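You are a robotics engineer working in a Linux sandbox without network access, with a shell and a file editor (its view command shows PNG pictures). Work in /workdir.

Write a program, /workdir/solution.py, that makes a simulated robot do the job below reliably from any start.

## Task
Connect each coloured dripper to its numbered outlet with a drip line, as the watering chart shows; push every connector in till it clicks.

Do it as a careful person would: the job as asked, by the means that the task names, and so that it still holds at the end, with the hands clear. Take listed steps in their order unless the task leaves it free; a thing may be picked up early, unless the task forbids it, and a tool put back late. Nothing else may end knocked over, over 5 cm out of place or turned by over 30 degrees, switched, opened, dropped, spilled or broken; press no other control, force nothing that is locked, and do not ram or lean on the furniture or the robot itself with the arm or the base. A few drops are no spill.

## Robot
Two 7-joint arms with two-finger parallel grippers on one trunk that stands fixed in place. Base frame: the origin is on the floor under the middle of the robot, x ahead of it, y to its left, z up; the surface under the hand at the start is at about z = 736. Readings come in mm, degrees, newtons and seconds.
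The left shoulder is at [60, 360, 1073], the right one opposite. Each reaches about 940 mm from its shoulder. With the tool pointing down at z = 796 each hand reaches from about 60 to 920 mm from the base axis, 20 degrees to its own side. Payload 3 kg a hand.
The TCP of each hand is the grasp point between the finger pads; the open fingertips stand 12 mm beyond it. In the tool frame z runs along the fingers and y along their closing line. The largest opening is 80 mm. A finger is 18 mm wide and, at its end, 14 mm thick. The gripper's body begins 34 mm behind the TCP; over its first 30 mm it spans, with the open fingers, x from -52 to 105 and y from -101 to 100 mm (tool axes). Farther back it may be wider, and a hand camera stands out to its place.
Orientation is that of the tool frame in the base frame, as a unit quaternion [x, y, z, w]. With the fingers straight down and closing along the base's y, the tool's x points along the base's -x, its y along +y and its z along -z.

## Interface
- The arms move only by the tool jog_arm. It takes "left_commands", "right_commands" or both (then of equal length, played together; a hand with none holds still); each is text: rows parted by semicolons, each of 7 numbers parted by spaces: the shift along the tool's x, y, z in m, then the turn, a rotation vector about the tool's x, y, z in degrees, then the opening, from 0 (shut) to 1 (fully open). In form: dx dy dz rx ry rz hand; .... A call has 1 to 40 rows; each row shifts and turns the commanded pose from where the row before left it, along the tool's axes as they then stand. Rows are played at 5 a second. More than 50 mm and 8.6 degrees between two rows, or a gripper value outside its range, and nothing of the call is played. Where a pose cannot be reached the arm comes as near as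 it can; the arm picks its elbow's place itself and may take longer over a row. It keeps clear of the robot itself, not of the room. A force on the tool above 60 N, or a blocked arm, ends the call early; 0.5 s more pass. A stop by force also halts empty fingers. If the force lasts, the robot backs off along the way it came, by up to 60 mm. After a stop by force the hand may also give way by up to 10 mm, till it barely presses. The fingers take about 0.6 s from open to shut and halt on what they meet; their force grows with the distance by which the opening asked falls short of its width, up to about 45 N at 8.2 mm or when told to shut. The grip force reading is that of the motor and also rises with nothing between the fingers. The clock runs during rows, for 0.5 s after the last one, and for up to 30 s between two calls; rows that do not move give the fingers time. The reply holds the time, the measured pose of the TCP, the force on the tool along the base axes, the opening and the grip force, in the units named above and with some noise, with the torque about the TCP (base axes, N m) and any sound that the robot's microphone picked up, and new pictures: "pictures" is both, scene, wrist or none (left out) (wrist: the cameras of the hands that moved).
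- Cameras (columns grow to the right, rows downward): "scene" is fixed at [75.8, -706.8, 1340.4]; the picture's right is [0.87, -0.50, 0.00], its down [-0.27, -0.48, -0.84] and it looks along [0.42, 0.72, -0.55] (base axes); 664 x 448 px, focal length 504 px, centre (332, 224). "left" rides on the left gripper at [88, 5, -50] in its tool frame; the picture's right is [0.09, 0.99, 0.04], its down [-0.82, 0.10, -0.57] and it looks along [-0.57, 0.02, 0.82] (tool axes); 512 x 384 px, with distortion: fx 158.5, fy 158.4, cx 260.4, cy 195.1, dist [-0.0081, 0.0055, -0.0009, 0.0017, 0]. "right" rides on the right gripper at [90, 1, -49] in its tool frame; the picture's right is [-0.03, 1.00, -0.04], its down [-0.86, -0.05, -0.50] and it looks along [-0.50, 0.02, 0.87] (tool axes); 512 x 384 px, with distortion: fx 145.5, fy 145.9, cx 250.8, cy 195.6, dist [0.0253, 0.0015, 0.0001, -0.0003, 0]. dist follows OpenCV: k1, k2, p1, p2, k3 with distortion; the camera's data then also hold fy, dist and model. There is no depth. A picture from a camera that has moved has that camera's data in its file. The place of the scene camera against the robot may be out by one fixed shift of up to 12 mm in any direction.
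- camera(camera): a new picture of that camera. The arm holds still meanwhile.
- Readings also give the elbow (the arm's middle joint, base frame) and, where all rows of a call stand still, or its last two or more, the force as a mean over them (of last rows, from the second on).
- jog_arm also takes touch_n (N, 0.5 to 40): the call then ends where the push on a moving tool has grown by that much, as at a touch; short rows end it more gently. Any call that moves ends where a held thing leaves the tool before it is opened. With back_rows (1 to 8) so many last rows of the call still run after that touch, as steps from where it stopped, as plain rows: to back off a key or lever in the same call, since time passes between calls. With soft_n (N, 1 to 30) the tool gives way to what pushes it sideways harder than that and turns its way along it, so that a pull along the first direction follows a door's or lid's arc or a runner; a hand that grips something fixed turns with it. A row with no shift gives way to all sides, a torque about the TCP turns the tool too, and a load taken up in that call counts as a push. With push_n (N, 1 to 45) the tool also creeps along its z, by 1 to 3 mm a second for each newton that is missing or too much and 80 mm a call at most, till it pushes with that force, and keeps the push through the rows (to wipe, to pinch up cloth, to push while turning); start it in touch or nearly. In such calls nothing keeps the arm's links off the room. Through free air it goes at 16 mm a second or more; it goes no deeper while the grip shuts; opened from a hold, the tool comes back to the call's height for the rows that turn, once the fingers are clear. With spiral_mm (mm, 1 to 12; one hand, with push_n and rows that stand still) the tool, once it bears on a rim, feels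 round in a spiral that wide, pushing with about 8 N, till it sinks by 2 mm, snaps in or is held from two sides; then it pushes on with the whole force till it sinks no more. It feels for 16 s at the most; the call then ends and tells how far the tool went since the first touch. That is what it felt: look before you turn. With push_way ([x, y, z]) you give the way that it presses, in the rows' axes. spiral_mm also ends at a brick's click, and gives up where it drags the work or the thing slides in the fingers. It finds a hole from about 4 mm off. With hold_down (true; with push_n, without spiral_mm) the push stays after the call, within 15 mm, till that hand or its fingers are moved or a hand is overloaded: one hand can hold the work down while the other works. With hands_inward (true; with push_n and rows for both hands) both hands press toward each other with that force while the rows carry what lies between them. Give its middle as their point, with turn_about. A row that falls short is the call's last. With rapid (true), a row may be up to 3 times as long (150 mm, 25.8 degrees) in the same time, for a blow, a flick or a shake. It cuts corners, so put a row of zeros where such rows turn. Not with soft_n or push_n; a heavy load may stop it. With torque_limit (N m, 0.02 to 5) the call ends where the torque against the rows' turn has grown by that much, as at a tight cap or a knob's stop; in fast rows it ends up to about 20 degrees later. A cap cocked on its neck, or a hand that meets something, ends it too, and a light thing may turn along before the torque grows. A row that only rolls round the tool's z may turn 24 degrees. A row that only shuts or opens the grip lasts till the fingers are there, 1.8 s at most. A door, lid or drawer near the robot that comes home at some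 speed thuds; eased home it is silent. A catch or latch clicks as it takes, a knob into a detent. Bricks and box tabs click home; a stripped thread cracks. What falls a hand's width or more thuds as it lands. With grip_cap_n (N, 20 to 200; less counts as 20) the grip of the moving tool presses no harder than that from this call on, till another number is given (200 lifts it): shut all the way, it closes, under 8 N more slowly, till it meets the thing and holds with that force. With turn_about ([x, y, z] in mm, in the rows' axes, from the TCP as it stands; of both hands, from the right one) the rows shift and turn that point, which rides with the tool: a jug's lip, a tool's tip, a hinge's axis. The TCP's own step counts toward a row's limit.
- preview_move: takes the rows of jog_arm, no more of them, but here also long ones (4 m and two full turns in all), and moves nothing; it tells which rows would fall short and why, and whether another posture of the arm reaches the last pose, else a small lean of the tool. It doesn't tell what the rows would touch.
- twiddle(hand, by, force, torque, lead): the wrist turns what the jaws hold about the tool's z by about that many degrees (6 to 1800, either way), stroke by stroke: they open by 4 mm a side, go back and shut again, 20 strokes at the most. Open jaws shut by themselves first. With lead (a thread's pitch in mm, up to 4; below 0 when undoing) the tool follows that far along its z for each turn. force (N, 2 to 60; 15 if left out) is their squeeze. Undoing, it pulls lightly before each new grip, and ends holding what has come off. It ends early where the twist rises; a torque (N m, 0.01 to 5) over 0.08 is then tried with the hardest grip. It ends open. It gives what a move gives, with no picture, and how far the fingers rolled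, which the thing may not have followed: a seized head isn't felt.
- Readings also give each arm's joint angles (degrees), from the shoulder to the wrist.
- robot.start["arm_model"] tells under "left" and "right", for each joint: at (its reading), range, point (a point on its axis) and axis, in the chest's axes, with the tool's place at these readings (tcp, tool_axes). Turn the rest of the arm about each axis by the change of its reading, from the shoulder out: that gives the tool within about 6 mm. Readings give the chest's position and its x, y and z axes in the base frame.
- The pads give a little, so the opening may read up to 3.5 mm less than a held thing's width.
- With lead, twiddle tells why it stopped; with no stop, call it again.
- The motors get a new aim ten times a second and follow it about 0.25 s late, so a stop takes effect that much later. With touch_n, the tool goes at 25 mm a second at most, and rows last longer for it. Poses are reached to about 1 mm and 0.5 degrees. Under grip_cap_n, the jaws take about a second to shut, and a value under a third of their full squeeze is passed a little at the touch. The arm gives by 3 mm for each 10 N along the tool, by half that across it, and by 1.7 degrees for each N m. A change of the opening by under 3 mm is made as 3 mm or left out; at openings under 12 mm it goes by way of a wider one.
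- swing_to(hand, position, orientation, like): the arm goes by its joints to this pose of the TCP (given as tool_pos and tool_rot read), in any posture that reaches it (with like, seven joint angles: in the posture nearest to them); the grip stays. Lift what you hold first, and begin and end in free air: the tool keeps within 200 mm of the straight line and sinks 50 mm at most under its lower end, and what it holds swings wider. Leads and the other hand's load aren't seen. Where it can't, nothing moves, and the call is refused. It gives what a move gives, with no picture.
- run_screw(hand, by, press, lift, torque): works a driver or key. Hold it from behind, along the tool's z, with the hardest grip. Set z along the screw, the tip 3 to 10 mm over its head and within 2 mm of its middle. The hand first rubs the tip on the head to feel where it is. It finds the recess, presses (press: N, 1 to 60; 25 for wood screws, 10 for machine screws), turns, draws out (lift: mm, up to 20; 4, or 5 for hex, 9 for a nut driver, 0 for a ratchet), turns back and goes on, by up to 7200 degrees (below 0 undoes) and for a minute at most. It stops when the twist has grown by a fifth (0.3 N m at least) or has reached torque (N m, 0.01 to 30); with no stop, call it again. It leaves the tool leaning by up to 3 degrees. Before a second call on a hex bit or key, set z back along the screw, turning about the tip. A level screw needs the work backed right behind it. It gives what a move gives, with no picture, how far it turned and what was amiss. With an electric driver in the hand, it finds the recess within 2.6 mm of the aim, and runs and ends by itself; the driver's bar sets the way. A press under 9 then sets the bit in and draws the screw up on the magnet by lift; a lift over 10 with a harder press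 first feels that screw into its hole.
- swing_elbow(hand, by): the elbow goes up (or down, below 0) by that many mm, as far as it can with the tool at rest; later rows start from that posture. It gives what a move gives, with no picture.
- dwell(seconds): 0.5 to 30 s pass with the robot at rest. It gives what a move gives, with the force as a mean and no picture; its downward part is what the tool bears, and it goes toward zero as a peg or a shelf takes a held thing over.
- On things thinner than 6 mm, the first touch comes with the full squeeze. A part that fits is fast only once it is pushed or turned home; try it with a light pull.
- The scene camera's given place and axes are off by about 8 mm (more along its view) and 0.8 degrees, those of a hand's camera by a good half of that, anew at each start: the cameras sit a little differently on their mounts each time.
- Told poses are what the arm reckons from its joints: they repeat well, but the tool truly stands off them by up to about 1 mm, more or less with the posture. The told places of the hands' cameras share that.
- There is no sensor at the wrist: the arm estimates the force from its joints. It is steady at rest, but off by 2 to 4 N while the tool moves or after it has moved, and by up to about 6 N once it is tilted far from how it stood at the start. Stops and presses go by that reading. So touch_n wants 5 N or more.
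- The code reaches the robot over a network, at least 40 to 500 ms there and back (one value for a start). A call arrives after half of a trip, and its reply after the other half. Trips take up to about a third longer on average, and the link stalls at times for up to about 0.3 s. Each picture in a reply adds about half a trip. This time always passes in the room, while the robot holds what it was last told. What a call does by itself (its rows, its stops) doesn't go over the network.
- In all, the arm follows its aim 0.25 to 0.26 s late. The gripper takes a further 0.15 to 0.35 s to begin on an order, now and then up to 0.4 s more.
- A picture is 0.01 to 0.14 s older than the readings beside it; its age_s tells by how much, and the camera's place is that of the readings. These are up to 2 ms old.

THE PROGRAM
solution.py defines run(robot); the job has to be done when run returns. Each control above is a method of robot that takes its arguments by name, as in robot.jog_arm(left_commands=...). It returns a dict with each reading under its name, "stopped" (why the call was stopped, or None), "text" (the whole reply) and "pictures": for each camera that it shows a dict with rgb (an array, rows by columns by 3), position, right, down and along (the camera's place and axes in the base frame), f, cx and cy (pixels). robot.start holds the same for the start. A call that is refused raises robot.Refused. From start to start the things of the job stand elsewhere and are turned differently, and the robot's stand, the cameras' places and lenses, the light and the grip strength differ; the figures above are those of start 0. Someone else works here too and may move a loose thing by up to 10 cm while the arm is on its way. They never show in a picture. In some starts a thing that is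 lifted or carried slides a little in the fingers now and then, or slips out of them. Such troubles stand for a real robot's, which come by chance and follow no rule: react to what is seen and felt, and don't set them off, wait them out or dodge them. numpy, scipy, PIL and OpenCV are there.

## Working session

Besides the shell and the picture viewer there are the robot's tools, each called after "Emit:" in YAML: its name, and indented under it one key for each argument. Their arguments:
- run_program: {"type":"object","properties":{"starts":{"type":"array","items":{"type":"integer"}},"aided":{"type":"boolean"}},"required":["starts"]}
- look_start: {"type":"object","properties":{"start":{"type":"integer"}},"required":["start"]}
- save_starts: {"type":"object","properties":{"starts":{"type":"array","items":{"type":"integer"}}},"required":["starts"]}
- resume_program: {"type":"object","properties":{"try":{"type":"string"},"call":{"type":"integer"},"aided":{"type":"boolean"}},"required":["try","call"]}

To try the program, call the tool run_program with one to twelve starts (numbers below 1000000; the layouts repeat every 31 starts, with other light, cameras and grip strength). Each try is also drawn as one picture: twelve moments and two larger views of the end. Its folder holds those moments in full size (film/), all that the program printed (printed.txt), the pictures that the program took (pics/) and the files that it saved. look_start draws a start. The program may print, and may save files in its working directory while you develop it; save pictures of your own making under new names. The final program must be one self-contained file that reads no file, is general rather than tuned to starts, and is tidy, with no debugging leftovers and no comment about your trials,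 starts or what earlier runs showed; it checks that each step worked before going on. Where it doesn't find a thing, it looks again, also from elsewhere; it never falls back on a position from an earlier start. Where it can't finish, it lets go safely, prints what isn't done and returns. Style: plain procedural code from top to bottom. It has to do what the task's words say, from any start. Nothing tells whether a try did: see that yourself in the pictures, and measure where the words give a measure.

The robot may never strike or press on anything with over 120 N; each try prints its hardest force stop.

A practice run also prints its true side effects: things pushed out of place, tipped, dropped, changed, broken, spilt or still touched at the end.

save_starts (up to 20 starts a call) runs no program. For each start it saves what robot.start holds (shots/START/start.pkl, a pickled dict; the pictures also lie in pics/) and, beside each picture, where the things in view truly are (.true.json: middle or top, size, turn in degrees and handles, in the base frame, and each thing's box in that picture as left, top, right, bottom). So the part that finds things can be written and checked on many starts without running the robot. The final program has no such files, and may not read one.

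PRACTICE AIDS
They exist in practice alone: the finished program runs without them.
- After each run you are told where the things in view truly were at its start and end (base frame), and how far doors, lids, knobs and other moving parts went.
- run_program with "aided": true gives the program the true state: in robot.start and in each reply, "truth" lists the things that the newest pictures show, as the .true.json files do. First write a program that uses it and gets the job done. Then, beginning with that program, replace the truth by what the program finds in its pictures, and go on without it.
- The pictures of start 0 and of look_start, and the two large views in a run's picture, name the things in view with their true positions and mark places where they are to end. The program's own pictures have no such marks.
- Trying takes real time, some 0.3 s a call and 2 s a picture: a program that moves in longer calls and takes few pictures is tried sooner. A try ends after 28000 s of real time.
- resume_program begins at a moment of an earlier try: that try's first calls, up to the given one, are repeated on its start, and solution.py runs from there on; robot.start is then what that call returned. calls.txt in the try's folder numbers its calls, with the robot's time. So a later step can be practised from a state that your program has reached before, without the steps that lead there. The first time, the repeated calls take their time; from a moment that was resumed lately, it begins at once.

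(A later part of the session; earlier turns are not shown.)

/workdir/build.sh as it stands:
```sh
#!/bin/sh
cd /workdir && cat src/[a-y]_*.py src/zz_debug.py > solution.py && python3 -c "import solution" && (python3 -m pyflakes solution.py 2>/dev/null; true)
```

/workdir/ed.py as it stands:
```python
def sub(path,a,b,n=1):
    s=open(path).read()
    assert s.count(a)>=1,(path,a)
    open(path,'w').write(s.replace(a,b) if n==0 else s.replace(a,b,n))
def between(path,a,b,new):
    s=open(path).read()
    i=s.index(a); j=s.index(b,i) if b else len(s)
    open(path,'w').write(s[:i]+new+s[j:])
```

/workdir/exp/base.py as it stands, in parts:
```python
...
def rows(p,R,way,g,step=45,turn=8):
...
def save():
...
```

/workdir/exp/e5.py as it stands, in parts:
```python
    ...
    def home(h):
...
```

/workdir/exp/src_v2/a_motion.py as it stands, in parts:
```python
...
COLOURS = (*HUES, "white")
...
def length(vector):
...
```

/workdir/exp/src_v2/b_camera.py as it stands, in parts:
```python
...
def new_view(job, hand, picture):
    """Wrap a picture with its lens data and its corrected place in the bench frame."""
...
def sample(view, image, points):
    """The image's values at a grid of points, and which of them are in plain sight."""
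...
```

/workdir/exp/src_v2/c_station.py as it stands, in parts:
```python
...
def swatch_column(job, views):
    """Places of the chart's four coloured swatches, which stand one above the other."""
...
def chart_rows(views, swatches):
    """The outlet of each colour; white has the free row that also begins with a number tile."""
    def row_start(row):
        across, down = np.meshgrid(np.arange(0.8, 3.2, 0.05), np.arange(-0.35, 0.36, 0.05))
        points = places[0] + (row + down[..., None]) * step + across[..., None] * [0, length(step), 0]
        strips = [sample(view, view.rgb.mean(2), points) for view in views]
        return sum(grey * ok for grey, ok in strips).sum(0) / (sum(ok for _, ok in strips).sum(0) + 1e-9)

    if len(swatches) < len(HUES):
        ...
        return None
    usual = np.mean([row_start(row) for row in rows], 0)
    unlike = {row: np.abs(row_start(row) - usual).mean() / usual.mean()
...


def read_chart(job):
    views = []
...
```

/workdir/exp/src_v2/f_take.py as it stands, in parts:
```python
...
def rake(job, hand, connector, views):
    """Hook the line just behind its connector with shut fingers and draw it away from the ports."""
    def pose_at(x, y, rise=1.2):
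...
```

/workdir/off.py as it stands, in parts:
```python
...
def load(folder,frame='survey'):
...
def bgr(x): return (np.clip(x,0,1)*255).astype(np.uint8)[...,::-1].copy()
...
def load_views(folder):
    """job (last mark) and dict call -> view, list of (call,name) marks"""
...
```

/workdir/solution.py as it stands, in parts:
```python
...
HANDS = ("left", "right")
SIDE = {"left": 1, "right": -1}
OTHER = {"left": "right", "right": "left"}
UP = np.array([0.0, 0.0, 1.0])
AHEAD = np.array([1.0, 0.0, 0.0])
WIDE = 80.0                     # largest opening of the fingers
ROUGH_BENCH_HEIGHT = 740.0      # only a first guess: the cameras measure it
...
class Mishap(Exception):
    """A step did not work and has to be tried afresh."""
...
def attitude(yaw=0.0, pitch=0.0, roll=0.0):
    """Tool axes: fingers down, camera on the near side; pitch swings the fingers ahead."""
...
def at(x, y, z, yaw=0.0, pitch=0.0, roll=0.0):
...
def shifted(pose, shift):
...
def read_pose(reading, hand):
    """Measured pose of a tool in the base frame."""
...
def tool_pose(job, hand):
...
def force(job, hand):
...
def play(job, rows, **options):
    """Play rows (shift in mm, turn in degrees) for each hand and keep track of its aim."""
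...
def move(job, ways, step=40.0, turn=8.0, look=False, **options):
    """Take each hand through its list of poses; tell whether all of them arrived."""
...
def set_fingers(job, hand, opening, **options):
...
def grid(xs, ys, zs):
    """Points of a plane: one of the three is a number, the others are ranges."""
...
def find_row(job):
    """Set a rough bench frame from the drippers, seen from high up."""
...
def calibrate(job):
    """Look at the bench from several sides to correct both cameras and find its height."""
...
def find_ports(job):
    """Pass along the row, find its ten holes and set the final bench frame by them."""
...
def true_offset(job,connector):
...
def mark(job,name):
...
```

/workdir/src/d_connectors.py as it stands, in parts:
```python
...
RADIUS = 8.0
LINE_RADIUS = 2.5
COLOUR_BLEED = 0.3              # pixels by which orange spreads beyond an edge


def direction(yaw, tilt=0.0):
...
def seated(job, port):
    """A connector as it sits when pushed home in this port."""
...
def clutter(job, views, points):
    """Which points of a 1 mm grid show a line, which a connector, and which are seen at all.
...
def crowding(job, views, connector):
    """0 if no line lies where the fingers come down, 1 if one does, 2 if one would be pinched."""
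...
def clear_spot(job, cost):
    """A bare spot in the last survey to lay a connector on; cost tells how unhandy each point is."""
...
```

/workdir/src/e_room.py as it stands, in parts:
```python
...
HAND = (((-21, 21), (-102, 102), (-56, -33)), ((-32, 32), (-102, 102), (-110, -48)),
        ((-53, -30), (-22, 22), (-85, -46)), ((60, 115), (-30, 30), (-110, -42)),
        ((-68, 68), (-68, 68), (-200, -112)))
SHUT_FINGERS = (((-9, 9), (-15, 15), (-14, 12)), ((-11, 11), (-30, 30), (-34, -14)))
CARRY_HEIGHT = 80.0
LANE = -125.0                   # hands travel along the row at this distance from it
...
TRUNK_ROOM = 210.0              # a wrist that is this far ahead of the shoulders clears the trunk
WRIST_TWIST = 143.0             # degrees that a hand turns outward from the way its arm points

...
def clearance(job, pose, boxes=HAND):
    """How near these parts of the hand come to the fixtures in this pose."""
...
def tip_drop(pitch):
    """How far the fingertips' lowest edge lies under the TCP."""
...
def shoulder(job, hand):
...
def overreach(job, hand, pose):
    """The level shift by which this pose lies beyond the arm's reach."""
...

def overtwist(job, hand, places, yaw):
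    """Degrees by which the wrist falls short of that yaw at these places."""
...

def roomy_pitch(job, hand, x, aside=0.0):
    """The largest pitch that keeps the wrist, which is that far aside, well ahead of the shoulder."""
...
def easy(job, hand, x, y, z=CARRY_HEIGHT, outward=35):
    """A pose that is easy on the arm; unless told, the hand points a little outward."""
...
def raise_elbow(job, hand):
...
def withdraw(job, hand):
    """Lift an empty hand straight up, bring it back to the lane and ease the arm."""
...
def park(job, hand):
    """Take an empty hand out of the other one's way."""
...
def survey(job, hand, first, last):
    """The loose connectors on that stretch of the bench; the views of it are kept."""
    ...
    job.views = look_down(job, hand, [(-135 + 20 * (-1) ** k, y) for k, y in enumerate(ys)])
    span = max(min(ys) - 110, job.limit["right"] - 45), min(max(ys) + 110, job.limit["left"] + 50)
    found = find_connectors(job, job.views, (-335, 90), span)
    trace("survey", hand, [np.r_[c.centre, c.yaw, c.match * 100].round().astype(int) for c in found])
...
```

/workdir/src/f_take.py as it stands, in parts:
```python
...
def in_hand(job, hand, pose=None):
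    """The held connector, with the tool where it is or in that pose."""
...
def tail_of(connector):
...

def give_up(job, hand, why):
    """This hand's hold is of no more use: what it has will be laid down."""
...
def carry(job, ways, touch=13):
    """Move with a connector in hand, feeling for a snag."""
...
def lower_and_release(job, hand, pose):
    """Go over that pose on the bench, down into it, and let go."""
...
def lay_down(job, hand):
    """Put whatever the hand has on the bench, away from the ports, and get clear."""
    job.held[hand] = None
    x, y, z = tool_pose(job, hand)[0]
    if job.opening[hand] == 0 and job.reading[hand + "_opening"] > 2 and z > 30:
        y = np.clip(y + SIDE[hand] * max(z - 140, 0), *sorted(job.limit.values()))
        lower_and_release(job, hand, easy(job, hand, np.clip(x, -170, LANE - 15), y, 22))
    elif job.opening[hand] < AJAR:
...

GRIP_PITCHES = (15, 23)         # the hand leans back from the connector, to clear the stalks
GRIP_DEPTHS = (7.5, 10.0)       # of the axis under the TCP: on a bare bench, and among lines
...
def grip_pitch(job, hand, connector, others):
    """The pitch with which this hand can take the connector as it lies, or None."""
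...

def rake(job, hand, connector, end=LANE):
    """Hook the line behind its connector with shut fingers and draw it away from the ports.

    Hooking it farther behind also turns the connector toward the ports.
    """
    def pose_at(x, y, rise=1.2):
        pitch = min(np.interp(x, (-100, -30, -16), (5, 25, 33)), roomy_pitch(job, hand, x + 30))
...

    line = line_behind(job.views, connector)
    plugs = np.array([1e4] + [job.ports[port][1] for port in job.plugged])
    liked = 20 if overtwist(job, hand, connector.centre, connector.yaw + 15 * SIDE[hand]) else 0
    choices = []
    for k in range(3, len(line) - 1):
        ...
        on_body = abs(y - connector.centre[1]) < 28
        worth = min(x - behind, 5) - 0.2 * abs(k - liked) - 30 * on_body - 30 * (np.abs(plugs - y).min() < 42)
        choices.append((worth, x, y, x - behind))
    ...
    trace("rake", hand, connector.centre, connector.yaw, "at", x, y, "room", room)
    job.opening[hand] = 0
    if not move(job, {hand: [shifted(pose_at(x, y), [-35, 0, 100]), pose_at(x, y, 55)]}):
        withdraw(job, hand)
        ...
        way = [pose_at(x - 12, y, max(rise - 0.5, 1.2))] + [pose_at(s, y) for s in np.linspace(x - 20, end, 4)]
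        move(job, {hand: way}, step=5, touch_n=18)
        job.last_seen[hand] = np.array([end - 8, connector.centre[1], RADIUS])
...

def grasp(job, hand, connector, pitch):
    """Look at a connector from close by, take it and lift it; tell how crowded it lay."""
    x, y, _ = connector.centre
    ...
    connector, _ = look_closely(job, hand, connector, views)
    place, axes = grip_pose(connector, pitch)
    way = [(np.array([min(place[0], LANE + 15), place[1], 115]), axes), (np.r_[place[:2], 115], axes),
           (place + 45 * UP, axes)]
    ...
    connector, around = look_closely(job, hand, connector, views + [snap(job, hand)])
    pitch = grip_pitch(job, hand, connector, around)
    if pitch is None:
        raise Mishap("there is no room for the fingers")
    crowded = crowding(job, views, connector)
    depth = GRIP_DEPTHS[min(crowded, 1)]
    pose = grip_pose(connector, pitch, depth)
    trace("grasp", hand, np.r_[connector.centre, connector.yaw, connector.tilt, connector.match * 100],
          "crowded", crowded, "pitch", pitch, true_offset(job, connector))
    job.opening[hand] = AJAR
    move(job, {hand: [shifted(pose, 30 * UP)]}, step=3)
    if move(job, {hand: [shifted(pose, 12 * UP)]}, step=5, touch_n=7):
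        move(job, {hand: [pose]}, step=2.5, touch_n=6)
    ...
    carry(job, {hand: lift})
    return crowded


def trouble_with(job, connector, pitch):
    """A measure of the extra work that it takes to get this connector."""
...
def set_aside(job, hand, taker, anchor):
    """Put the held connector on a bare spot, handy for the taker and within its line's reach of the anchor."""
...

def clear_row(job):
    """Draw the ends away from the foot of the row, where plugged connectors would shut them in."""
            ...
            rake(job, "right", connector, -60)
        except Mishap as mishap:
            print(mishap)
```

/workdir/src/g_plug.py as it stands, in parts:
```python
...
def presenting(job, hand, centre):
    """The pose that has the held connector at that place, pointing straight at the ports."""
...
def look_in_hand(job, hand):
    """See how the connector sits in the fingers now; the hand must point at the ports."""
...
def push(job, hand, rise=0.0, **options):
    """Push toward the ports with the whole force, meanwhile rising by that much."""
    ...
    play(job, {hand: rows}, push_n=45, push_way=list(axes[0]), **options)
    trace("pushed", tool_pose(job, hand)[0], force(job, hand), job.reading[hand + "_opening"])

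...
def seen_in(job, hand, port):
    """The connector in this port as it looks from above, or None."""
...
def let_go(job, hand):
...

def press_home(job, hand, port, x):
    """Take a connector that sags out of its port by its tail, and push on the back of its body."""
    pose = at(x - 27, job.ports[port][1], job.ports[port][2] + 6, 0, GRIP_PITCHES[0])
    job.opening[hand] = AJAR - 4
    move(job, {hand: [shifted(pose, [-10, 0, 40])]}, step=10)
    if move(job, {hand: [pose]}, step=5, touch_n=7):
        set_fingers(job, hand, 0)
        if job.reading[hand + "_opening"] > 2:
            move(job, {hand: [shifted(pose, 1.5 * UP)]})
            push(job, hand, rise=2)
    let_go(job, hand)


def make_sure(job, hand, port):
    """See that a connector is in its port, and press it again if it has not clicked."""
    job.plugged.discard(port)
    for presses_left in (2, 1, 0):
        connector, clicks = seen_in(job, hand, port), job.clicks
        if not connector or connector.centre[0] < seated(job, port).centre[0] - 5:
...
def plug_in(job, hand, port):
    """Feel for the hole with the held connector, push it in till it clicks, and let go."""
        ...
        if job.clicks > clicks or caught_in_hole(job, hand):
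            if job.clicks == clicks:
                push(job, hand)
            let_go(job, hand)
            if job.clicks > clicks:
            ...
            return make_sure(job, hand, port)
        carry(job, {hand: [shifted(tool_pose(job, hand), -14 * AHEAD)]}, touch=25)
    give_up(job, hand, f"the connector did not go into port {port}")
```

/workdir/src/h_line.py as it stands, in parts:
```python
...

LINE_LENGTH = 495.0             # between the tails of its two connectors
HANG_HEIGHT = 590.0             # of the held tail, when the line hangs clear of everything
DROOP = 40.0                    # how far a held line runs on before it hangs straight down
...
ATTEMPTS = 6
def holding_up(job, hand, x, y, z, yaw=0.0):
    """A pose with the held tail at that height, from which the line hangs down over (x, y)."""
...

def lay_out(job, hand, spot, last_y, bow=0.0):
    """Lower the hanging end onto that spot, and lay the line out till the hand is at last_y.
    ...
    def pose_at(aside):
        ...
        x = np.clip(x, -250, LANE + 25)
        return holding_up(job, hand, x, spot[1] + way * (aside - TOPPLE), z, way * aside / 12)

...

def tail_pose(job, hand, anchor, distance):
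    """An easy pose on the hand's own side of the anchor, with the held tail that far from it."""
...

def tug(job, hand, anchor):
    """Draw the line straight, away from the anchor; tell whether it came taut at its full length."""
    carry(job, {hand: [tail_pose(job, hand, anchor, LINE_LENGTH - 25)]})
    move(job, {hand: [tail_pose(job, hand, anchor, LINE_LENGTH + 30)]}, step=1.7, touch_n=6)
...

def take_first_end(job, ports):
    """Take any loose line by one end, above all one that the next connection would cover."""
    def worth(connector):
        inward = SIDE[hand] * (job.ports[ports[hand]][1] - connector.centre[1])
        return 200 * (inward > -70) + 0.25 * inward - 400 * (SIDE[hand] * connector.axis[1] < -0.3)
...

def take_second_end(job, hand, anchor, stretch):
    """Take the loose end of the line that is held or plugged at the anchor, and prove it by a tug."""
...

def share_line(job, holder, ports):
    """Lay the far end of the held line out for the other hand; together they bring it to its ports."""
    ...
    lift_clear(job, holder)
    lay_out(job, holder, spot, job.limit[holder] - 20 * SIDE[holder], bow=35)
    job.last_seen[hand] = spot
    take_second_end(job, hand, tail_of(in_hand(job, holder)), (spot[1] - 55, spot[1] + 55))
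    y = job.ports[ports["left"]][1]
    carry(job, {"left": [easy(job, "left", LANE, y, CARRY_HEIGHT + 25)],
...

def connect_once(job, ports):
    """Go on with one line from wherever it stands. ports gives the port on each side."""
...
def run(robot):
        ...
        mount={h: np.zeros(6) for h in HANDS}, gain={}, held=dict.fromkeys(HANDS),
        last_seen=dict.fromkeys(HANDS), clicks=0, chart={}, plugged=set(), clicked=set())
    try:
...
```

```bash
cd /workdir && python3 - <<'E'
from ed import *
between('t8.py',"    D=[t for","    C.sort","    if not C: continue\n    rot=np.mean([(t['yaw']+90)%180-90 for t in C])\n")
E
python3 t8.py | tr -d ','; cat > t9.py <<'E'
from off import *
for run in sys.argv[1:]:
    job,V,marks,R=load_views(run)
    a=[n for n,m,_ in marks if m=='ports'][0]; b=[n for n,m,_ in marks if m=='ready'][0]
    views=[]
    for n in range(a+1,b+1):
        job.reading=R[n]
        views+=[new_view(job,c,dict(p,rgb=cv2.imdecode(p['rgb'],1))) for c,p in R[n]['pictures'].items()]
    for k in range(6,len(views)+1,6):
        facing=[v for v in views[:k] if abs(v.eye[1])<200]
        print(run,chart_rows(facing,swatch_column(job,facing)))
    if '39' in run: cv2.imwrite('v/a.png',np.hstack([bgr(v.rgb) for v in facing[:2]]))
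E
python3 t9.py runs/015_start39 | cut -c1-150
```

```text
0 2 [-10 28 -6 -3 19 0 -8 0 -24 8]
1 1 [-22 0 -2 6 12 6 -2 12 0 -10]
2 3 [26 -40 -32 11 9 26 17 -10 -17 6]
3 3 [45 -31 -35 17 36 -5 -4 1 -4 -19]
4 11 [24 -5 -12 -54 -11 28 9 48 -13 -13]
5 -5 [11 -13 6 2 -10 19 7 -8 -13]
6 2 [-11 2 -27 -1 8 -5 1 9 23 -2]
7 5 [3 -32 10 11 10 4 26 -18 -26 9]
8 -14 [4 16 48 8 -4 -16 -2 -16 -34 -2]
9 -7 [-34 7 7 18 -14 53 -16 -32 18 -6]
10 11 [-13 -12 6 -4 -5 53 -9 12 -23 -1]
11 0 [-9 -3 5 -32 52 -9 12 10 -48 19]
12 22 [-6 5 11 -11 -6 -7 10 -7 23 -8]
13 11 [-14 -24 -27 2 14 -18 27 -9 0 51]
14 -16 [8 25 20 -14 -14 -24 -10 17 -4 -8]
15 -8 [4 12 6 2 -12 -30 16 12 16 -28]
16 -9 [8 36 8 -50 10 -24 12 -4 -4 6]
18 -4 [-7 0 -2 11 9 33 0 17 -23 -35]
19 12 [29 -27 11 -5 -3 -3 -4 15 -10 -5]
20 10 [-3 -13 9 -1 54 -13 -39 14 4 -16]
21 -9 [-17 -3 -55 18 36 -13 -4 16 4 20]
22 -11 [-64 10 7 -16 10 20 6 -15 19 19]
23 -5 [8 32 2 -38 12 7 -21 10 -20 5]
24 -13 [-13 14 8 6 0 1 8 -7 4 -22]
25 -2 [-11 -55 14 58 -8 0 35 -10 1 -21]
26 9 [9 -21 1 28 -8 -14 -19 19 17 -9]
27 -9 [6 38 -4 12 -10 -56 16 10 0 -12]
28 1 [0 48 13 -11 6 -33 -11 15 -30 -1]
29 -3 [-2 -25 -5 -26 -2 -90 -6 -2 -2 -21]
30 2 [-12 18 -14 3 17 0 -1 10 2 -24]
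48 -11 [-1 -46 40 2 30 31 -2 5 -23 -35]
chart {-1: np.float64(0.16292786014203378), 4: np.float64(0.29317767170925974)} [np.int64(0), np.int64(1), np.int64(2), np.int64(3)] [-21.6  -0.4 -37.
runs/015_start39 None
chart {-1: np.float64(0.15095269455176374), 4: np.float64(0.2994169686760976)} [np.int64(0), np.int64(1), np.int64(2), np.int64(3)] [-21.6  -0.4 -37.2
runs/015_start39 None
chart {-1: np.float64(0.14892467920982827), 4: np.float64(0.3027260885717313)} [np.int64(0), np.int64(1), np.int64(2), np.int64(3)] [-21.5  -0.4 -37.3
runs/015_start39 {'white': 1, 'red': 2, 'green': 3, 'yellow': 4, 'blue': 5}
```

View /workdir/v/a.png

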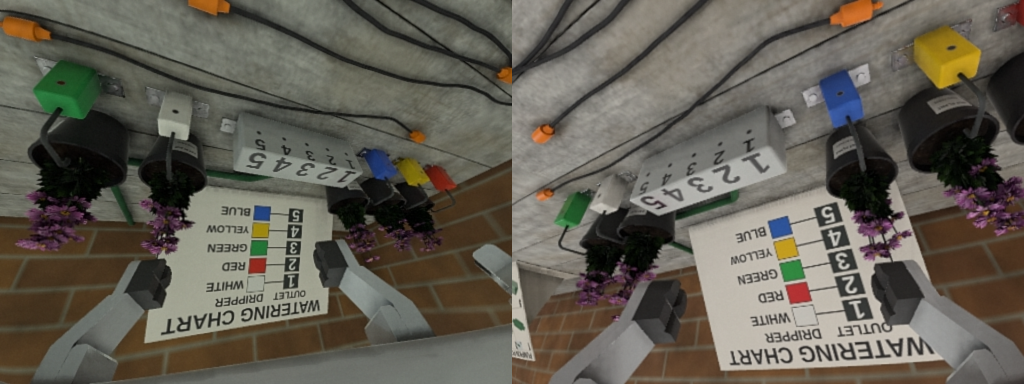

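```bash
cd /workdir && python3 - <<'E'
from ed import *
sub('src/c_station.py',"strips = [sample(view, view.rgb.mean(2), points) for view in views]","strips = [sample(view, view.rgb.mean(2) / np.percentile(view.rgb, 97), points) for view in views]")
E
python3 t9.py runs/015_start39 runs/015_start36 runs/015_start44 runs/015_start47 | cut -c1-90
```

```text
chart {-1: np.float64(0.18815812187150863), 4: np.float64(0.29380337128516765)} [np.int64(
runs/015_start39 None
chart {-1: np.float64(0.16257864186196763), 4: np.float64(0.29787969589630786)} [np.int64(
runs/015_start39 None
chart {-1: np.float64(0.15469948345065376), 4: np.float64(0.30166823416807814)} [np.int64(
runs/015_start39 None
chart {-1: np.float64(0.04400903569089241), 4: np.float64(0.2434430896846837)} [np.int64(0
runs/015_start36 {'white': 1, 'red': 2, 'green': 3, 'yellow': 4, 'blue': 5}
chart {-1: np.float64(0.04933822046622775), 4: np.float64(0.25454739791286823)} [np.int64(
runs/015_start44 {'white': 1, 'red': 2, 'green': 3, 'yellow': 4, 'blue': 5}
chart {-1: np.float64(0.07606594936373082), 4: np.float64(0.3153763072919749)} [np.int64(0
runs/015_start47 {'white': 1, 'red': 2, 'green': 3, 'yellow': 4, 'blue': 5}
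```

```bash
cd /workdir && cat >> t9.py <<'E'
    facing=[v for v in views[:6] if abs(v.eye[1])<200]
    sw=swatch_column(job,facing); P=np.array(sorted(sw.values(),key=lambda p:-p[2])); step=(P[-1]-P[0])/3
    across, down = np.meshgrid(np.arange(3.6,-0.8, -0.025), np.arange(-2, 5, 0.025))
    pts=P[0]+down[...,None]*step+across[...,None]*[0,length(step),0]
    ims=[]
    for v in facing:
        c,ok=sample(v,v.rgb,pts); c[~ok]*=[1,0.5,0.5]; ims.append(bgr(c))
    cv2.imwrite('v/a.png',np.hstack(ims))
E
python3 t9.py runs/015_start39 >/dev/null
```

```text
(no output)
```

View /workdir/v/a.png

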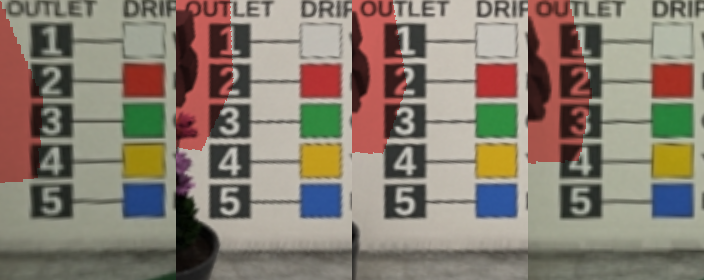

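```bash
cd /workdir && python3 - <<'E'
from ed import *
p='src/c_station.py'
sub(p,"np.arange(0.8, 3.2, 0.05)","np.arange(1.2, 2.8, 0.05)")
sub(p,"        return sum(grey * ok for grey, ok in strips).sum(0) / (sum(ok for _, ok in strips).sum(0) + 1e-9)\n",
"        return sum(grey * ok for grey, ok in strips).sum(0) / np.ma.masked_equal(sum(ok for _, ok in strips).sum(0), 0)\n")
between(p,"    usual = np.mean([row_start","def read_chart",'''    usual = np.ma.array([row_start(row) for row in rows]).mean(0)
    gaps = {row: abs(row_start(row) - usual) / usual.mean()
            for row in range(rows[-1] + 1 - len(COLOURS), len(COLOURS)) if row not in rows}
    trace("chart", {r: (round(float(g.mean()), 3), int(g.count())) for r, g in gaps.items()})
    alike = [row for row, gap in gaps.items() if gap.count() > 0.6 * gap.size and gap.mean() < 0.17]
    order = sorted(zip(rows + alike, names + ["white"]))
    return {name: number for number, (_, name) in enumerate(order, 1)} if len(alike) == 1 else None


''')
E
python3 t9.py runs/015_start39 runs/015_start36 runs/015_start44 runs/015_start47 $(ls -d runs/01[34]_start*) 2>&1| cut -c1-100
```

```text
chart {-1: (0.11, 32), 4: (0.356, 32)}
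runs/015_start39 {'white': 1, 'red': 2, 'green': 3, 'yellow': 4, 'blue': 5}
chart {-1: (0.108, 32), 4: (0.369, 32)}
runs/015_start39 {'white': 1, 'red': 2, 'green': 3, 'yellow': 4, 'blue': 5}
chart {-1: (0.107, 32), 4: (0.365, 32)}
runs/015_start39 {'white': 1, 'red': 2, 'green': 3, 'yellow': 4, 'blue': 5}
chart {-1: (0.06, 32), 4: (0.231, 32)}
runs/015_start36 {'white': 1, 'red': 2, 'green': 3, 'yellow': 4, 'blue': 5}
chart {-1: (0.075, 32), 4: (0.341, 32)}
runs/015_start44 {'white': 1, 'red': 2, 'green': 3, 'yellow': 4, 'blue': 5}
chart {-1: (0.101, 32), 4: (0.389, 32)}
runs/015_start47 {'white': 1, 'red': 2, 'green': 3, 'yellow': 4, 'blue': 5}
chart {-1: (0.094, 32), 4: (0.375, 32)}
runs/013_start0 {'white': 1, 'red': 2, 'green': 3, 'yellow': 4, 'blue': 5}
chart {-1: (0.069, 32), 4: (0.237, 32)}
runs/013_start5 {'white': 1, 'red': 2, 'green': 3, 'yellow': 4, 'blue': 5}
chart {-1: (0.068, 32), 4: (0.313, 32)}
runs/013_start8 {'white': 1, 'red': 2, 'green': 3, 'yellow': 4, 'blue': 5}
chart {-1: (0.08, 32), 4: (0.301, 32)}
runs/013_start9 {'white': 1, 'red': 2, 'green': 3, 'yellow': 4, 'blue': 5}
chart {-1: (0.101, 32), 4: (0.367, 32)}
runs/014_start0 {'white': 1, 'red': 2, 'green': 3, 'yellow': 4, 'blue': 5}
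chart {-1: (0.075, 32), 4: (0.348, 32)}
runs/014_start13 {'white': 1, 'red': 2, 'green': 3, 'yellow': 4, 'blue': 5}
chart {-1: (0.087, 32), 4: (0.273, 32)}
runs/014_start19 {'white': 1, 'red': 2, 'green': 3, 'yellow': 4, 'blue': 5}
chart {-1: (0.089, 32), 4: (0.38, 32)}
runs/014_start20 {'white': 1, 'red': 2, 'green': 3, 'yellow': 4, 'blue': 5}
chart {-1: (0.071, 32), 4: (0.242, 32)}
runs/014_start5 {'white': 1, 'red': 2, 'green': 3, 'yellow': 4, 'blue': 5}
chart {-1: (0.082, 32), 4: (0.296, 32)}
runs/014_start9 {'white': 1, 'red': 2, 'green': 3, 'yellow': 4, 'blue': 5}
```

```bash
cd /workdir && python3 - <<'E'
import json,glob
from PIL import Image
fs=sorted(glob.glob('shots/29/pics/*.png')); print(fs)
T={}
for f in glob.glob('shots/29/pics/*.true.json'):
    d=json.load(open(f)); L=d if isinstance(d,list) else d['things']
    for t in L:
        if 'connector' in t['name']: T[tuple(t['centre'])]=t
for t in T.values(): print(t['centre'],t['yaw'],t['tilt'])
ims=[Image.open(f).convert('RGB') for f in fs if 'left' not in f]
W=Image.new('RGB',(sum(i.width for i in ims),448)); x=0
for i in ims: W.paste(i,(x,0)); x+=i.width
W.save('v/a.png')
E
```

```text
['shots/29/pics/000_left.png', 'shots/29/pics/000_right.png', 'shots/29/pics/000_scene.png']
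[459.0, 388.0, 752.0] -28.0 90
[323.0, -131.0, 752.0] 175.0 90
[582.0, 114.0, 752.0] -5.0 90
[385.0, -380.0, 752.0] 156.0 90
[629.0, 412.0, 752.0] -5.0 90
[555.0, -124.0, 752.0] 171.0 90
[529.0, 159.0, 752.0] -29.0 90
[485.0, -368.0, 752.0] 175.0 90
[607.0, 316.0, 752.0] 172.0 90
[279.0, -46.0, 732.0] -93.0 66
```

View /workdir/v/a.png

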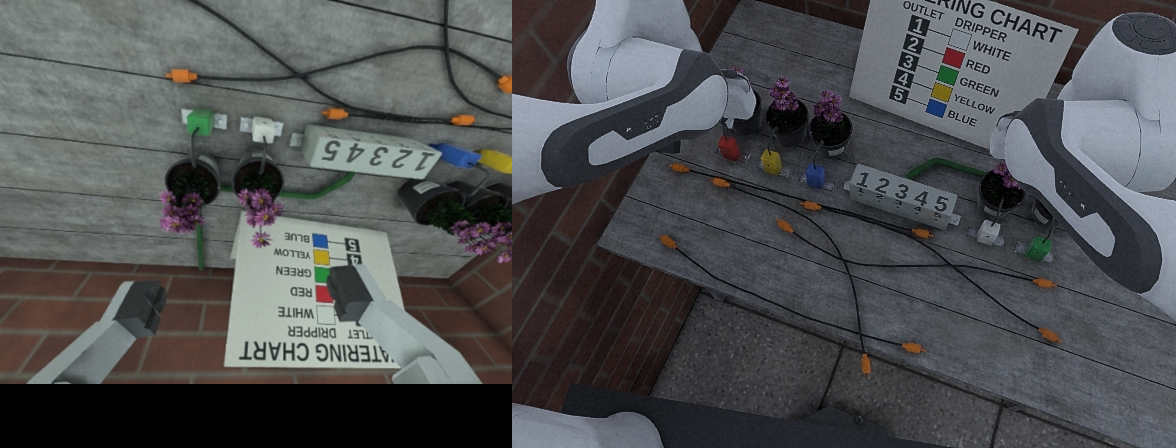

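```bash
cd /workdir && cp -r src exp/src_v3 && python3 - <<'E'
from ed import *
p='src/e_room.py'
between(p,"def overtwist","def roomy_pitch",'''def wrapped(yaw, period=360):
    return (yaw + period / 2) % period - period / 2


def overtwist(job, hand, places, yaw):
    """Degrees by which the wrist falls short of that yaw at these places."""
    arm = places - shoulder(job, hand)
    bearing = np.degrees(np.arctan2(arm[..., 1], arm[..., 0]))
    return np.maximum(np.abs(yaw - bearing) - WRIST_TWIST, max(abs(yaw) - 168, 0))


''')
sub(p,"# degrees that a hand turns outward from the way its arm points","# degrees that a hand can turn from the way its arm points")
sub(p,"job.limit[\"left\"] + 50)\n","job.limit[\"left\"] + 50)\n")

p='src/f_take.py'
sub(p,'''def give_up(job, hand, why):''','''def anchor_for(job, hand):
    """Where the far end of this hand's line is fast: in the other hand, in its port, or nowhere."""
    other = OTHER[hand]
    if job.held[other]:
        return tail_of(in_hand(job, other))
    return tail_of(seated(job, job.goal[other])) if job.goal.get(other) in job.plugged else None


def tail_pose(job, hand, anchor, distance):
    """An easy pose on the hand's own side of the anchor, with the held tail that far from it."""
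    pose = easy(job, hand, LANE, 0, CARRY_HEIGHT + 25)
    offset = tail_of(in_hand(job, hand, pose)) - anchor
    along = np.sqrt(max(distance ** 2 - offset[0] ** 2 - offset[2] ** 2, 0))
    return shifted(pose, [0, SIDE[hand] * along - offset[1], 0])


def give_up(job, hand, why):''')
sub(p,"easy(job, hand, np.clip(x, -170, LANE - 15), y, 22))","easy(job, hand, LANE - 15, y, 22, 75))")
sub(p,"    x, y, z = tool_pose(job, hand)[0]\n    if job.opening","    _, y, z = tool_pose(job, hand)[0]\n    if job.opening")
between(p,"GRIP_PITCHES = ","def rake",'''# A grip is (turn, pitch) of the hand. It leans back from the connector, to clear the stalks.
PLUGGING_GRIPS = ((0, 15), (0, 23))
REVERSED_GRIP = (180, 0)        # to move a connector that points where the wrist cannot turn
GRIP_DEPTHS = (7.5, 10.0)       # of the axis under the TCP: on a bare bench, and among lines
GRIP_BACK = 4.5                 # the fingers take the body behind its middle
AJAR = 24.0


def grip_pose(connector, grip, depth=GRIP_DEPTHS[0]):
    turn, pitch = grip
    axes = attitude(connector.yaw + turn, pitch + (0 if turn else np.clip(connector.tilt, -25, 10)))
    return connector.centre - GRIP_BACK * connector.axis + depth * UP, axes


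def in_the_way(connector, others, margin=0.0):
    """The other connectors that lie where the fingers would come down beside this one."""
    def gap(other):
        offset = footprint - other.centre
        beside = offset - np.clip(offset @ other.axis, -9, 9)[..., None] * other.axis
        return length(beside[..., :2]).min() - RADIUS

    along, across = np.meshgrid(np.arange(-12, 9, 2.0), np.r_[-27:-10:2, 11:28:2])
    footprint = (connector.centre + along[..., None] * direction(connector.yaw)
                 + across[..., None] * direction(connector.yaw + 90))
    return [other for other in others
            if other is not connector and other.centre[2] > connector.centre[2] - 10 and gap(other) < margin]


def grip_for(job, hand, connector):
    """The grip with which this hand can get at the connector as it lies, or None."""
    twisted = overtwist(job, hand, connector.centre, connector.yaw)
    grips = () if twisted else PLUGGING_GRIPS
    if twisted or abs(connector.yaw) > 125:
        grips += (REVERSED_GRIP,)
    for grip in grips:
        pose = grip_pose(connector, grip)
        if not overreach(job, hand, pose).any():
            if all(clearance(job, shifted(pose, rise * UP)) > 3 for rise in (0, 45, 95)):
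                return grip
    return None


def touch_down(job, hand, pose):
    """Lower the shut fingers to that pose on the bench; tell how far they stayed above it."""
    job.opening[hand] = 0
    above = np.array([min(pose[0][0], max(pose[0][0] - 35, LANE)), pose[0][1], 115])
    if not move(job, {hand: [(above, pose[1]), shifted(pose, 55 * UP)]}):
        withdraw(job, hand)
        raise Mishap("a place on the bench is out of reach")
    if move(job, {hand: [shifted(pose, 10 * UP)]}, step=5, touch_n=8):
        move(job, {hand: [pose]}, step=1.5, touch_n=6)
    trace("  down", tool_pose(job, hand)[0] - pose[0], force(job, hand))
    return tool_pose(job, hand)[0][2] - pose[0][2]


def nudging_way(job, hand, blocker, connector):
    """Two poses between which shut fingers push the blocker back by its tip; None without room."""
    ahead, across = direction(blocker.yaw), direction(blocker.yaw + 90)
    offset = connector.centre - blocker.centre
    middle = blocker.centre * [1, 1, 0] - 5 * np.sign(offset @ across) * across + (tip_drop(0) + 5.7) * UP
    way = [(middle + along * ahead, attitude(wrapped(blocker.yaw + 90, 180)))
           for along in (43, min(offset @ ahead, 0) - 18)]
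    fits = all(clearance(job, pose, HAND + SHUT_FINGERS) > 3 and not overreach(job, hand, pose).any() for pose in way)
    return way if fits else None


def nudge(job, hand, way):
    trace("nudge", hand, way[0][0], way[1][0])
    rise = touch_down(job, hand, way[0])
    move(job, {hand: [shifted(way[1], max(rise, 0) * UP)]}, step=5, touch_n=10)
    withdraw(job, hand)


''')
between(p,"    def pose_at(x, y, rise=1.2)","    line = line_behind",'''    def pose_at(x, y, rise=0.0):
        pitch = min(np.interp(x, (-100, -30, -16), (5, 25, 33)), roomy_pitch(job, hand, x + 30))
        return at(x, y, tip_drop(pitch) + 1.2 + rise, 0, pitch)

''')
sub(p,'''draw it away from the ports.

    Hooking it farther behind also turns the connector toward the ports.
    """''','''draw it away from the ports."""''')
sub(p,"    liked = 20 if overtwist(job, hand, connector.centre, connector.yaw + 15 * SIDE[hand]) else 0\n","")
sub(p,"0.2 * abs(k - liked)","0.2 * k")
between(p,'''    job.opening[hand] = 0
    if not move(job, {hand: [shifted(pose_at(x, y), [-35''',"        move(job, {hand: way}, step=5, touch_n=18)",'''    rise = touch_down(job, hand, pose_at(x, y))
    if rise < 17:
        way = [pose_at(x - 12, y, max(rise - 0.5, 0))] + [pose_at(s, y) for s in np.linspace(x - 20, end, 4)]
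''')
sub(p,"def grasp(job, hand, connector, pitch):","def grasp(job, hand, connector, grip):")
sub(p,'''take it and lift it; tell how crowded it lay."""''','''take it and lift it; tell whether it is fit to plug in."""''')
sub(p,"    place, axes = grip_pose(connector, pitch)\n","    place, axes = grip_pose(connector, grip)\n")
between(p,"    pitch = grip_pitch(job, hand, connector, around)","    job.opening[hand] = AJAR\n",'''    crowded = crowding(job, views, connector)
    depth = GRIP_DEPTHS[min(crowded, 1)]
    pose = grip_pose(connector, grip, depth)
    if in_the_way(connector, around) or clearance(job, pose) < 1:
        raise Mishap("there is no room for the fingers")
    trace("grasp", hand, np.r_[connector.centre, connector.yaw, connector.tilt, connector.match * 100],
          "crowded", crowded, "grip", grip, true_offset(job, connector))
''')
sub(p,"    return crowded\n","    return crowded < 2 and grip != REVERSED_GRIP\n")
between(p,"def trouble_with","def clear_row",'''def set_aside(job, hand):
    """Put the held connector on a bare spot where it is handy to take; a helping hand comes along."""
    def cost(points):
        shift = (points - connector.centre) * [1, 1, 0]
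        beyond = [length((points - shoulder(job, hand))[..., :2]) - 740, -(shift @ direction(yaw)) / 4,
                  SIDE[hand] * (points[..., 1] - job.limit[hand]) + 15]
        if anchor is not None and not job.held[other]:
            beyond.append(length(points - anchor) - LINE_LENGTH + 10)
        twist = overtwist(job, hand, points, connector.yaw + 12 * np.sign(connector.yaw))
        return length(shift - 60 * direction(yaw)) / 10 + np.maximum(beyond, 0).sum(0) + 3 * twist

    connector, other, anchor = in_hand(job, hand), OTHER[hand], anchor_for(job, hand)
    yaw = np.clip(connector.yaw, -85, 85)
    spot = clear_spot(job, cost)
    axes = Rotation.from_euler("z", yaw - connector.yaw, degrees=True).as_matrix() @ tool_pose(job, hand)[1]
    pose = spot + UP - axes @ job.held[hand][0], axes
    if job.held[other]:
        carry(job, {hand: [shifted(pose, 70 * UP)], other: [tail_pose(job, other, spot, LINE_LENGTH - 20)]})
    lower_and_release(job, hand, pose)
    withdraw(job, hand)
    job.last_seen[hand] = spot


def plan_for(job, hand, connector, found):
    """How to get at a connector, as (trouble, grip, way to nudge a blocker); with neither, by raking."""
    x, y, _ = connector.centre
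    failures = sum(length(connector.centre - place) < 15 for place in job.failed_at)
    grip = grip_for(job, hand, connector) if failures < 3 else None
    blockers = in_the_way(connector, found, 1.5 + failures)
    if grip and not blockers:
        return 150 * failures + (0, 60, 220)[crowding(job, job.views, connector)] + grip[0], grip, None
    way = grip and nudging_way(job, hand, blockers[0], connector)
    if way:
        return 150 * failures + 200, None, way
    lines, orange, _ = clutter(job, job.views, grid(np.arange(-260, 0), y + np.arange(-60, 61), 4))
    swept = ndimage.label((lines | orange)[100:max(int(x) + 245, 101), 60])[1]
    return 150 * failures + 120 + 130 * swept if x > -175 and failures < 4 else None, None, None


def take(job, hand, stretch, worth):
    """Take the loose connector of the greatest worth on that stretch; tell whether that worked.

    One that lies too near the ports is raked free first, and a close neighbour is nudged away.
    One that lies against another line, or points where the wrist cannot turn, is first set aside.
    """
    shifts = 0
    for turn in range(8):
        found, ranked = survey(job, hand, *stretch), []
        for connector in (c for c in found if worth(c) is not None):
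            trouble, grip, way = plan_for(job, hand, connector, found)
            if trouble is not None:
                again = turn and length((connector.centre - job.last_seen[hand]) * [0.4, 1, 0]) < 25
                ranked.append((worth(connector) - trouble + 200 * again, connector, grip, way))
        trace("  ranked", [(int(s), g, bool(w), int(c.centre[1])) for s, c, g, w in ranked])
        if not ranked:
            return False
        _, connector, grip, way = max(ranked, key=lambda entry: entry[0])
        job.last_seen[hand] = connector.centre
        job.failed_at.append(connector.centre)
        if way:
            nudge(job, hand, way)
        elif not grip:
            rake(job, hand, connector)
        elif grasp(job, hand, connector, grip) or (shifts > 1 and grip != REVERSED_GRIP):
            job.failed_at.pop()
            carry(job, {hand: [easy(job, hand, LANE, connector.centre[1])]})
            raise_elbow(job, hand)
            return True
        else:
            set_aside(job, hand)
            shifts += 1
        ys = [*(job.last_seen[hand][1] + [-50, 50]), *(stretch if anchor_for(job, hand) is None else [])]
        stretch = min(ys), max(ys)
    return False


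''')

p='src/h_line.py'
between(p,"def tail_pose","def tug","")
sub(p,"LINE_LENGTH = 495.0             # between the tails of its two connectors\n","")
sub('src/d_connectors.py',"LINE_RADIUS = 2.5\n","LINE_RADIUS = 2.5\nLINE_LENGTH = 495.0             # between the tails of its two connectors\n")
sub(p,"def tug(job, hand, anchor):","def tug(job, hand):")
sub(p,'''away from the anchor; tell whether it came taut at its full length."""\n''','''away from its anchor; tell whether it came taut at its full length."""\n    anchor = anchor_for(job, hand)\n''')
sub(p,"def take_first_end(job, ports):","def take_first_end(job):")
sub(p,"job.ports[ports[hand]][1] - connector","job.ports[job.goal[hand]][1] - connector")
between(p,"def take_second_end","def share_line",'''def take_second_end(job, hand):
    """Take the loose end of the line that is held or plugged at its other end, and prove it by a tug."""
    def worth(connector):
        expected = connector.centre if job.last_seen[hand] is None else job.last_seen[hand]
        astray = length((connector.centre - expected) * [0.5, 1, 0])
        within_reach = length(tail_of(connector) - anchor_for(job, hand)) < LINE_LENGTH + 20
        return -30 * astray if astray < 70 and within_reach else None

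    if job.last_seen[hand] is None:
        stretch = anchor_for(job, hand)[1] + SIDE[hand] * np.array([30, 450])
    else:
        stretch = job.last_seen[hand][1] + np.array([-55, 55])
    if not take(job, hand, stretch, worth):
        job.last_seen[hand] = None
        raise Mishap("the other end of the line cannot be taken")
    if not tug(job, hand):
        lay_down(job, hand)
        job.failed_at += [job.last_seen[hand]] * 4
        job.last_seen[hand] = None
        raise Mishap("the end that was taken belongs to another line")


''')
sub(p,"def share_line(job, holder, ports):","def share_line(job, holder):")
sub(p,"    take_second_end(job, hand, tail_of(in_hand(job, holder)), (spot[1] - 55, spot[1] + 55))\n    y = job.ports[ports[\"left\"]][1]","    take_second_end(job, hand)\n    y = job.ports[job.goal[\"left\"]][1]")
sub(p,", bow=35)",")")
between(p,"def lay_out","        return holding_up(job, hand, x, spot[1]",'''def lay_out(job, hand, spot, last_y):
    """Lower the hanging end onto that spot, and lay the line out till the hand is at last_y."""
    def pose_at(aside):
        x = min(spot[0] + np.interp(aside, (260, LINE_LENGTH), (0, 40)), LANE + 25)
        z = np.interp(aside, (0, 90, 250, LINE_LENGTH), (530, 480, 350, 130))
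''')
between(p,"def connect_once","        except Mishap as mishap:\n            print(f\"{colour}",'''def connect_once(job):
    """Go on with one line from wherever it stands."""
    if job.plugged.isdisjoint(job.goal.values()):
        if not any(job.held.values()):
            take_first_end(job)
        if job.held["right"] and job.goal["right"] in COLOURS:
            plug_in_alone(job, job.goal["left"])
        else:
            share_line(job, "right" if job.held["right"] else "left")
    for hand, port in job.goal.items():
        if port not in job.plugged:
            if not job.held[hand]:
                take_second_end(job, hand)
            plug_in(job, hand, port)
            park(job, hand)


def connect(job, colour):
    """Join a dripper to its outlet, beginning afresh after each mishap."""
    pair = sorted((colour, job.chart[colour]), key=lambda port: -job.ports[port][1])
    job.goal, job.last_seen, job.failed_at = dict(zip(HANDS, pair)), dict.fromkeys(HANDS), []
    for attempts_left in reversed(range(ATTEMPTS)):
        if job.plugged.issuperset(pair):
            return
        try:
            connect_once(job)
''')
sub(p,"        except Mishap as mishap:\n            print(f\"{colour}","        except (Mishap, job.robot.Refused) as mishap:\n            print(f\"{colour}")
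sub(p,"clicks=0, chart={}, plugged","clicks=0, chart={}, goal={}, plugged")

p='src/g_plug.py'
between(p,"def press_home","def make_sure",'''def press_home(job, hand, port, x):
    """Push a connector that sticks in its port on the back of its body, raising its sagging tail."""
    pose, clicks = at(x - 30, job.ports[port][1], job.ports[port][2] + 1, 0, 8), job.clicks
    job.opening[hand] = AJAR - 4
    move(job, {hand: [shifted(pose, [-10, 0, 40])]}, step=10)
    if move(job, {hand: [pose]}, step=5, touch_n=7):
        set_fingers(job, hand, 12)
        move(job, {hand: [shifted(pose, 14 * AHEAD)]}, step=1, touch_n=6)
        set_fingers(job, hand, 0)
        trace("  tail", tool_pose(job, hand)[0] - job.ports[port], job.reading[hand + "_opening"])
        for rise in (1, 4, 7, 10):
            if job.clicks == clicks and job.reading[hand + "_opening"] > 2:
                move(job, {hand: [(np.r_[tool_pose(job, hand)[0][0], pose[0][1:]] + rise * UP, pose[1])]})
                push(job, hand, rise=3)
    let_go(job, hand)


''')
sub(p,'''    trace("pushed", tool_pose(job, hand)[0], force''','''    trace("pushed", tool_pose(job, hand)[0] - job.ports[3], force''')
sub(p,'''            if job.clicks == clicks:
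                push(job, hand)
            let_go''','''            if job.clicks == clicks and tool_pose(job, hand)[0][0] < home[0][0]:
                push(job, hand, rise=2)
            let_go''')
sub(p,'''        carry(job, {hand: [shifted(tool_pose(job, hand), -14 * AHEAD)]}, touch=25)
''','''        slid = tool_pose(job, hand)[0][0] > home[0][0] - 5
        carry(job, {hand: [shifted(tool_pose(job, hand), -14 * AHEAD)]}, touch=25)
        if slid:
            break
''')
E
./build.sh; cat > exp/press.py <<'E'



def press(job,hand,port,x,opening,dz,pitch,rise=0,**kw):
    c=job.clicks
    pose = at(x - 30, job.ports[port][1], job.ports[port][2] + dz, 0, pitch)
    job.opening[hand] = 20
    move(job, {hand: [shifted(pose, [-10, 0, 40])]}, step=10)
    if move(job, {hand: [pose]}, step=5, touch_n=7):
        set_fingers(job, hand, opening)
        push(job, hand, **kw)
        trace('BADPRESS','CLICK' if job.clicks>c else 'none')
    let_go(job, hand)
def _run(robot):
    job = SimpleNamespace(
        robot=robot, reading=dict(robot.start, pictures={}), origin=ROUGH_BENCH_HEIGHT * UP, axes=np.eye(3),
        aim={h: read_pose(robot.start, h) for h in HANDS}, opening=dict.fromkeys(HANDS, WIDE),
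        mount={h: np.zeros(6) for h in HANDS}, gain={}, held=dict.fromkeys(HANDS),
        last_seen=dict.fromkeys(HANDS), clicks=0, chart={}, goal={}, plugged=set(), clicked=set())
    find_row(job); calibrate(job); find_ports(job); mark(job,'ready')
    for h in HANDS: park(job,h)
    hand='right'
    for k,port in enumerate((2,4,'white','green')):
        job.failed_at=[]
        try:
            if not take(job,hand,(-400,20),lambda c: None if c.centre[1]>50 or c.axis[1]>0.3 else c.centre[1]*2): break
            hole=job.ports[port]
            carry(job, {hand: [easy(job,hand,LANE,hole[1],100),presenting(job, hand, hole + [-45, 0, 35])]})
            look_in_hand(job,hand)
            ready = presenting(job, hand, hole + [-28, 0, 0.5])
            carry(job, {hand: [shifted(ready, [-4, 0, 18]), ready]}, touch=9)
            c=job.clicks
            play(job, {hand: [np.zeros(6)]*10}, push_n=8, spiral_mm=3, push_way=list(tool_pose(job, hand)[1][0]))
            trace('PART',port,in_hand(job,hand).centre-hole,job.clicks>c)
            let_go(job,hand)
            for i in range(3):
                s=seen_in(job,hand,port)
                if not s or job.clicks>c: break
                if i==0 and k%2==0: press(job,hand,port,s.centre[0],9,7,15)
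                else: press_home(job,hand,port,s.centre[0]); trace('PRESS','CLICK' if job.clicks>c else 'none')
            job.plugged.add(port)
            withdraw(job,hand)
        except Mishap as m:
            trace('mishap',m); lay_down(job,hand)
E
cat exp/press.py >> solution.py; python3 -c "import solution"
```

```text
(no output)
```

```bash
cd /workdir && python3 - <<'E'
from ed import *
p='src/f_take.py'
sub(p,'''        if way:
            nudge(job, hand, way)''','''        if grip == REVERSED_GRIP:
            survey(job, hand, connector.centre[1], shoulder(job, hand)[1] + 30 * SIDE[hand])
        if way:
            nudge(job, hand, way)''')
E
./build.sh; cat exp/press.py >> solution.py
```

```text
(no output)
```

Emit:
run_program:
  starts: [19,44]
  aided: true

```text
start 19: the program ran to its end; ended at 584 s after 253 calls; force stops 0; side effects: none; picture: runs/017_start19/film.png
truly, at the start (base frame, mm): drip line middle [305.0, 144.0, 737.0]; line connector middle [278.0, 405.0, 742.0], turned -14.0 degrees; line connector middle [372.0, -116.0, 742.0], turned -171.0 degrees; drip line middle [388.0, 1.0, 737.0]; line connector middle [344.0, 268.0, 742.0], turned 10.0 degrees; line connector middle [426.0, -267.0, 742.0], turned -172.0 degrees; drip line middle [389.0, 219.0, 737.0]; line connector middle [304.0, 467.0, 742.0], turned 42.0 degrees; line connector middle [423.0, -47.0, 742.0], turned -170.0 degrees; drip line middle [434.0, 40.0, 737.0]; line connector middle [419.0, 309.0, 742.0], turned -172.0 degrees; line connector middle [432.0, -230.0, 742.0], turned 3.0 degrees; drip line middle [482.0, 128.0, 737.0]; line connector middle [479.0, 393.0, 742.0], turned 24.0 degrees; line connector middle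 [522.0, -132.0, 742.0], turned -152.0 degrees; potted aster middle [614.0, 395.0, 822.0], turned -73.0 degrees
truly, at the end (base frame, mm): drip line middle [322.0, 201.0, 744.0]; line connector middle [273.0, 407.0, 742.0], turned -32.0 degrees; line connector middle [540.0, 131.0, 774.0], turned -119.0 degrees; drip line middle [434.0, -18.0, 748.0]; line connector middle [343.0, 232.0, 743.0], turned 11.0 degrees; line connector middle [604.0, -188.0, 774.0], turned -79.0 degrees; drip line middle [385.0, 96.0, 746.0]; line connector middle [363.0, 316.0, 743.0], turned -6.0 degrees; line connector middle [556.0, 52.0, 774.0], turned 107.0 degrees; drip line middle [433.0, 40.0, 737.0]; line connector middle [417.0, 309.0, 742.0], turned 9.0 degrees; line connector middle [431.0, -229.0, 742.0], turned 177.0 degrees; drip line middle [451.0, 32.0, 744.0]; line connector middle [483.0, 271.0, 742.0], turned 4.0 degrees; line connector middle [584.0, -90.0, 774.0], turned -89.0 degrees; potted aster middle [711.0, -171.0, 822.0], turned -15.0 degrees

start 44: the program ran to its end; ended at 545 s after 239 calls; force stops 0; side effects: none; picture: runs/017_start44/film.png
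truly, at the start (base frame, mm): drip line middle [356.0, 192.0, 738.0]; line connector middle [368.0, 462.0, 744.0], turned -3.0 degrees; line connector middle [331.0, -77.0, 744.0], turned 175.0 degrees; drip line middle [334.0, 47.0, 739.0]; line connector middle [337.0, 311.0, 744.0], turned 164.0 degrees; line connector middle [367.0, -220.0, 744.0], turned 2.0 degrees; drip line middle [394.0, 90.0, 738.0]; line connector middle [397.0, 351.0, 744.0], turned -12.0 degrees; line connector middle [498.0, -148.0, 744.0], turned -143.0 degrees; drip line middle [552.0, -79.0, 739.0]; line connector middle [501.0, 182.0, 744.0], turned 23.0 degrees; line connector middle [667.0, -305.0, 744.0], turned -117.0 degrees; drip line middle [485.0, 41.0, 738.0]; line connector middle [426.0, 305.0, 744.0], turned 13.0 degrees; line connector middle [539.0, -224.0, 744.0], turned -169.0 degrees; potted aster middle [623.0, 334.0, 824.0], turned -93.0 degrees
truly, at the end (base frame, mm): drip line middle [410.0, -45.0, 747.0]; line connector middle [593.0, -148.0, 776.0], turned -81.0 degrees; drip line middle [405.0, 100.0, 745.0]; line connector middle [568.0, -5.0, 776.0], turned -81.0 degrees; drip line middle [477.0, -91.0, 738.0]; line connector middle [504.0, 158.0, 744.0], turned -11.0 degrees; line connector middle [612.0, -281.0, 744.0], turned -112.0 degrees; drip line middle [456.0, -93.0, 745.0]; line connector middle [610.0, -246.0, 776.0], turned -81.0 degrees; potted aster middle [731.0, -233.0, 823.0], turned -114.0 degrees; potted aster middle [697.0, -117.0, 838.0], turned -106.0 degrees; potted aster middle [615.0, 442.0, 823.0], turned -47.0 degrees; potted aster middle [623.0, 334.0, 824.0], turned -93.0 degrees; potted aster middle [650.0, 238.0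, 833.0], turned -48.0 degrees
```

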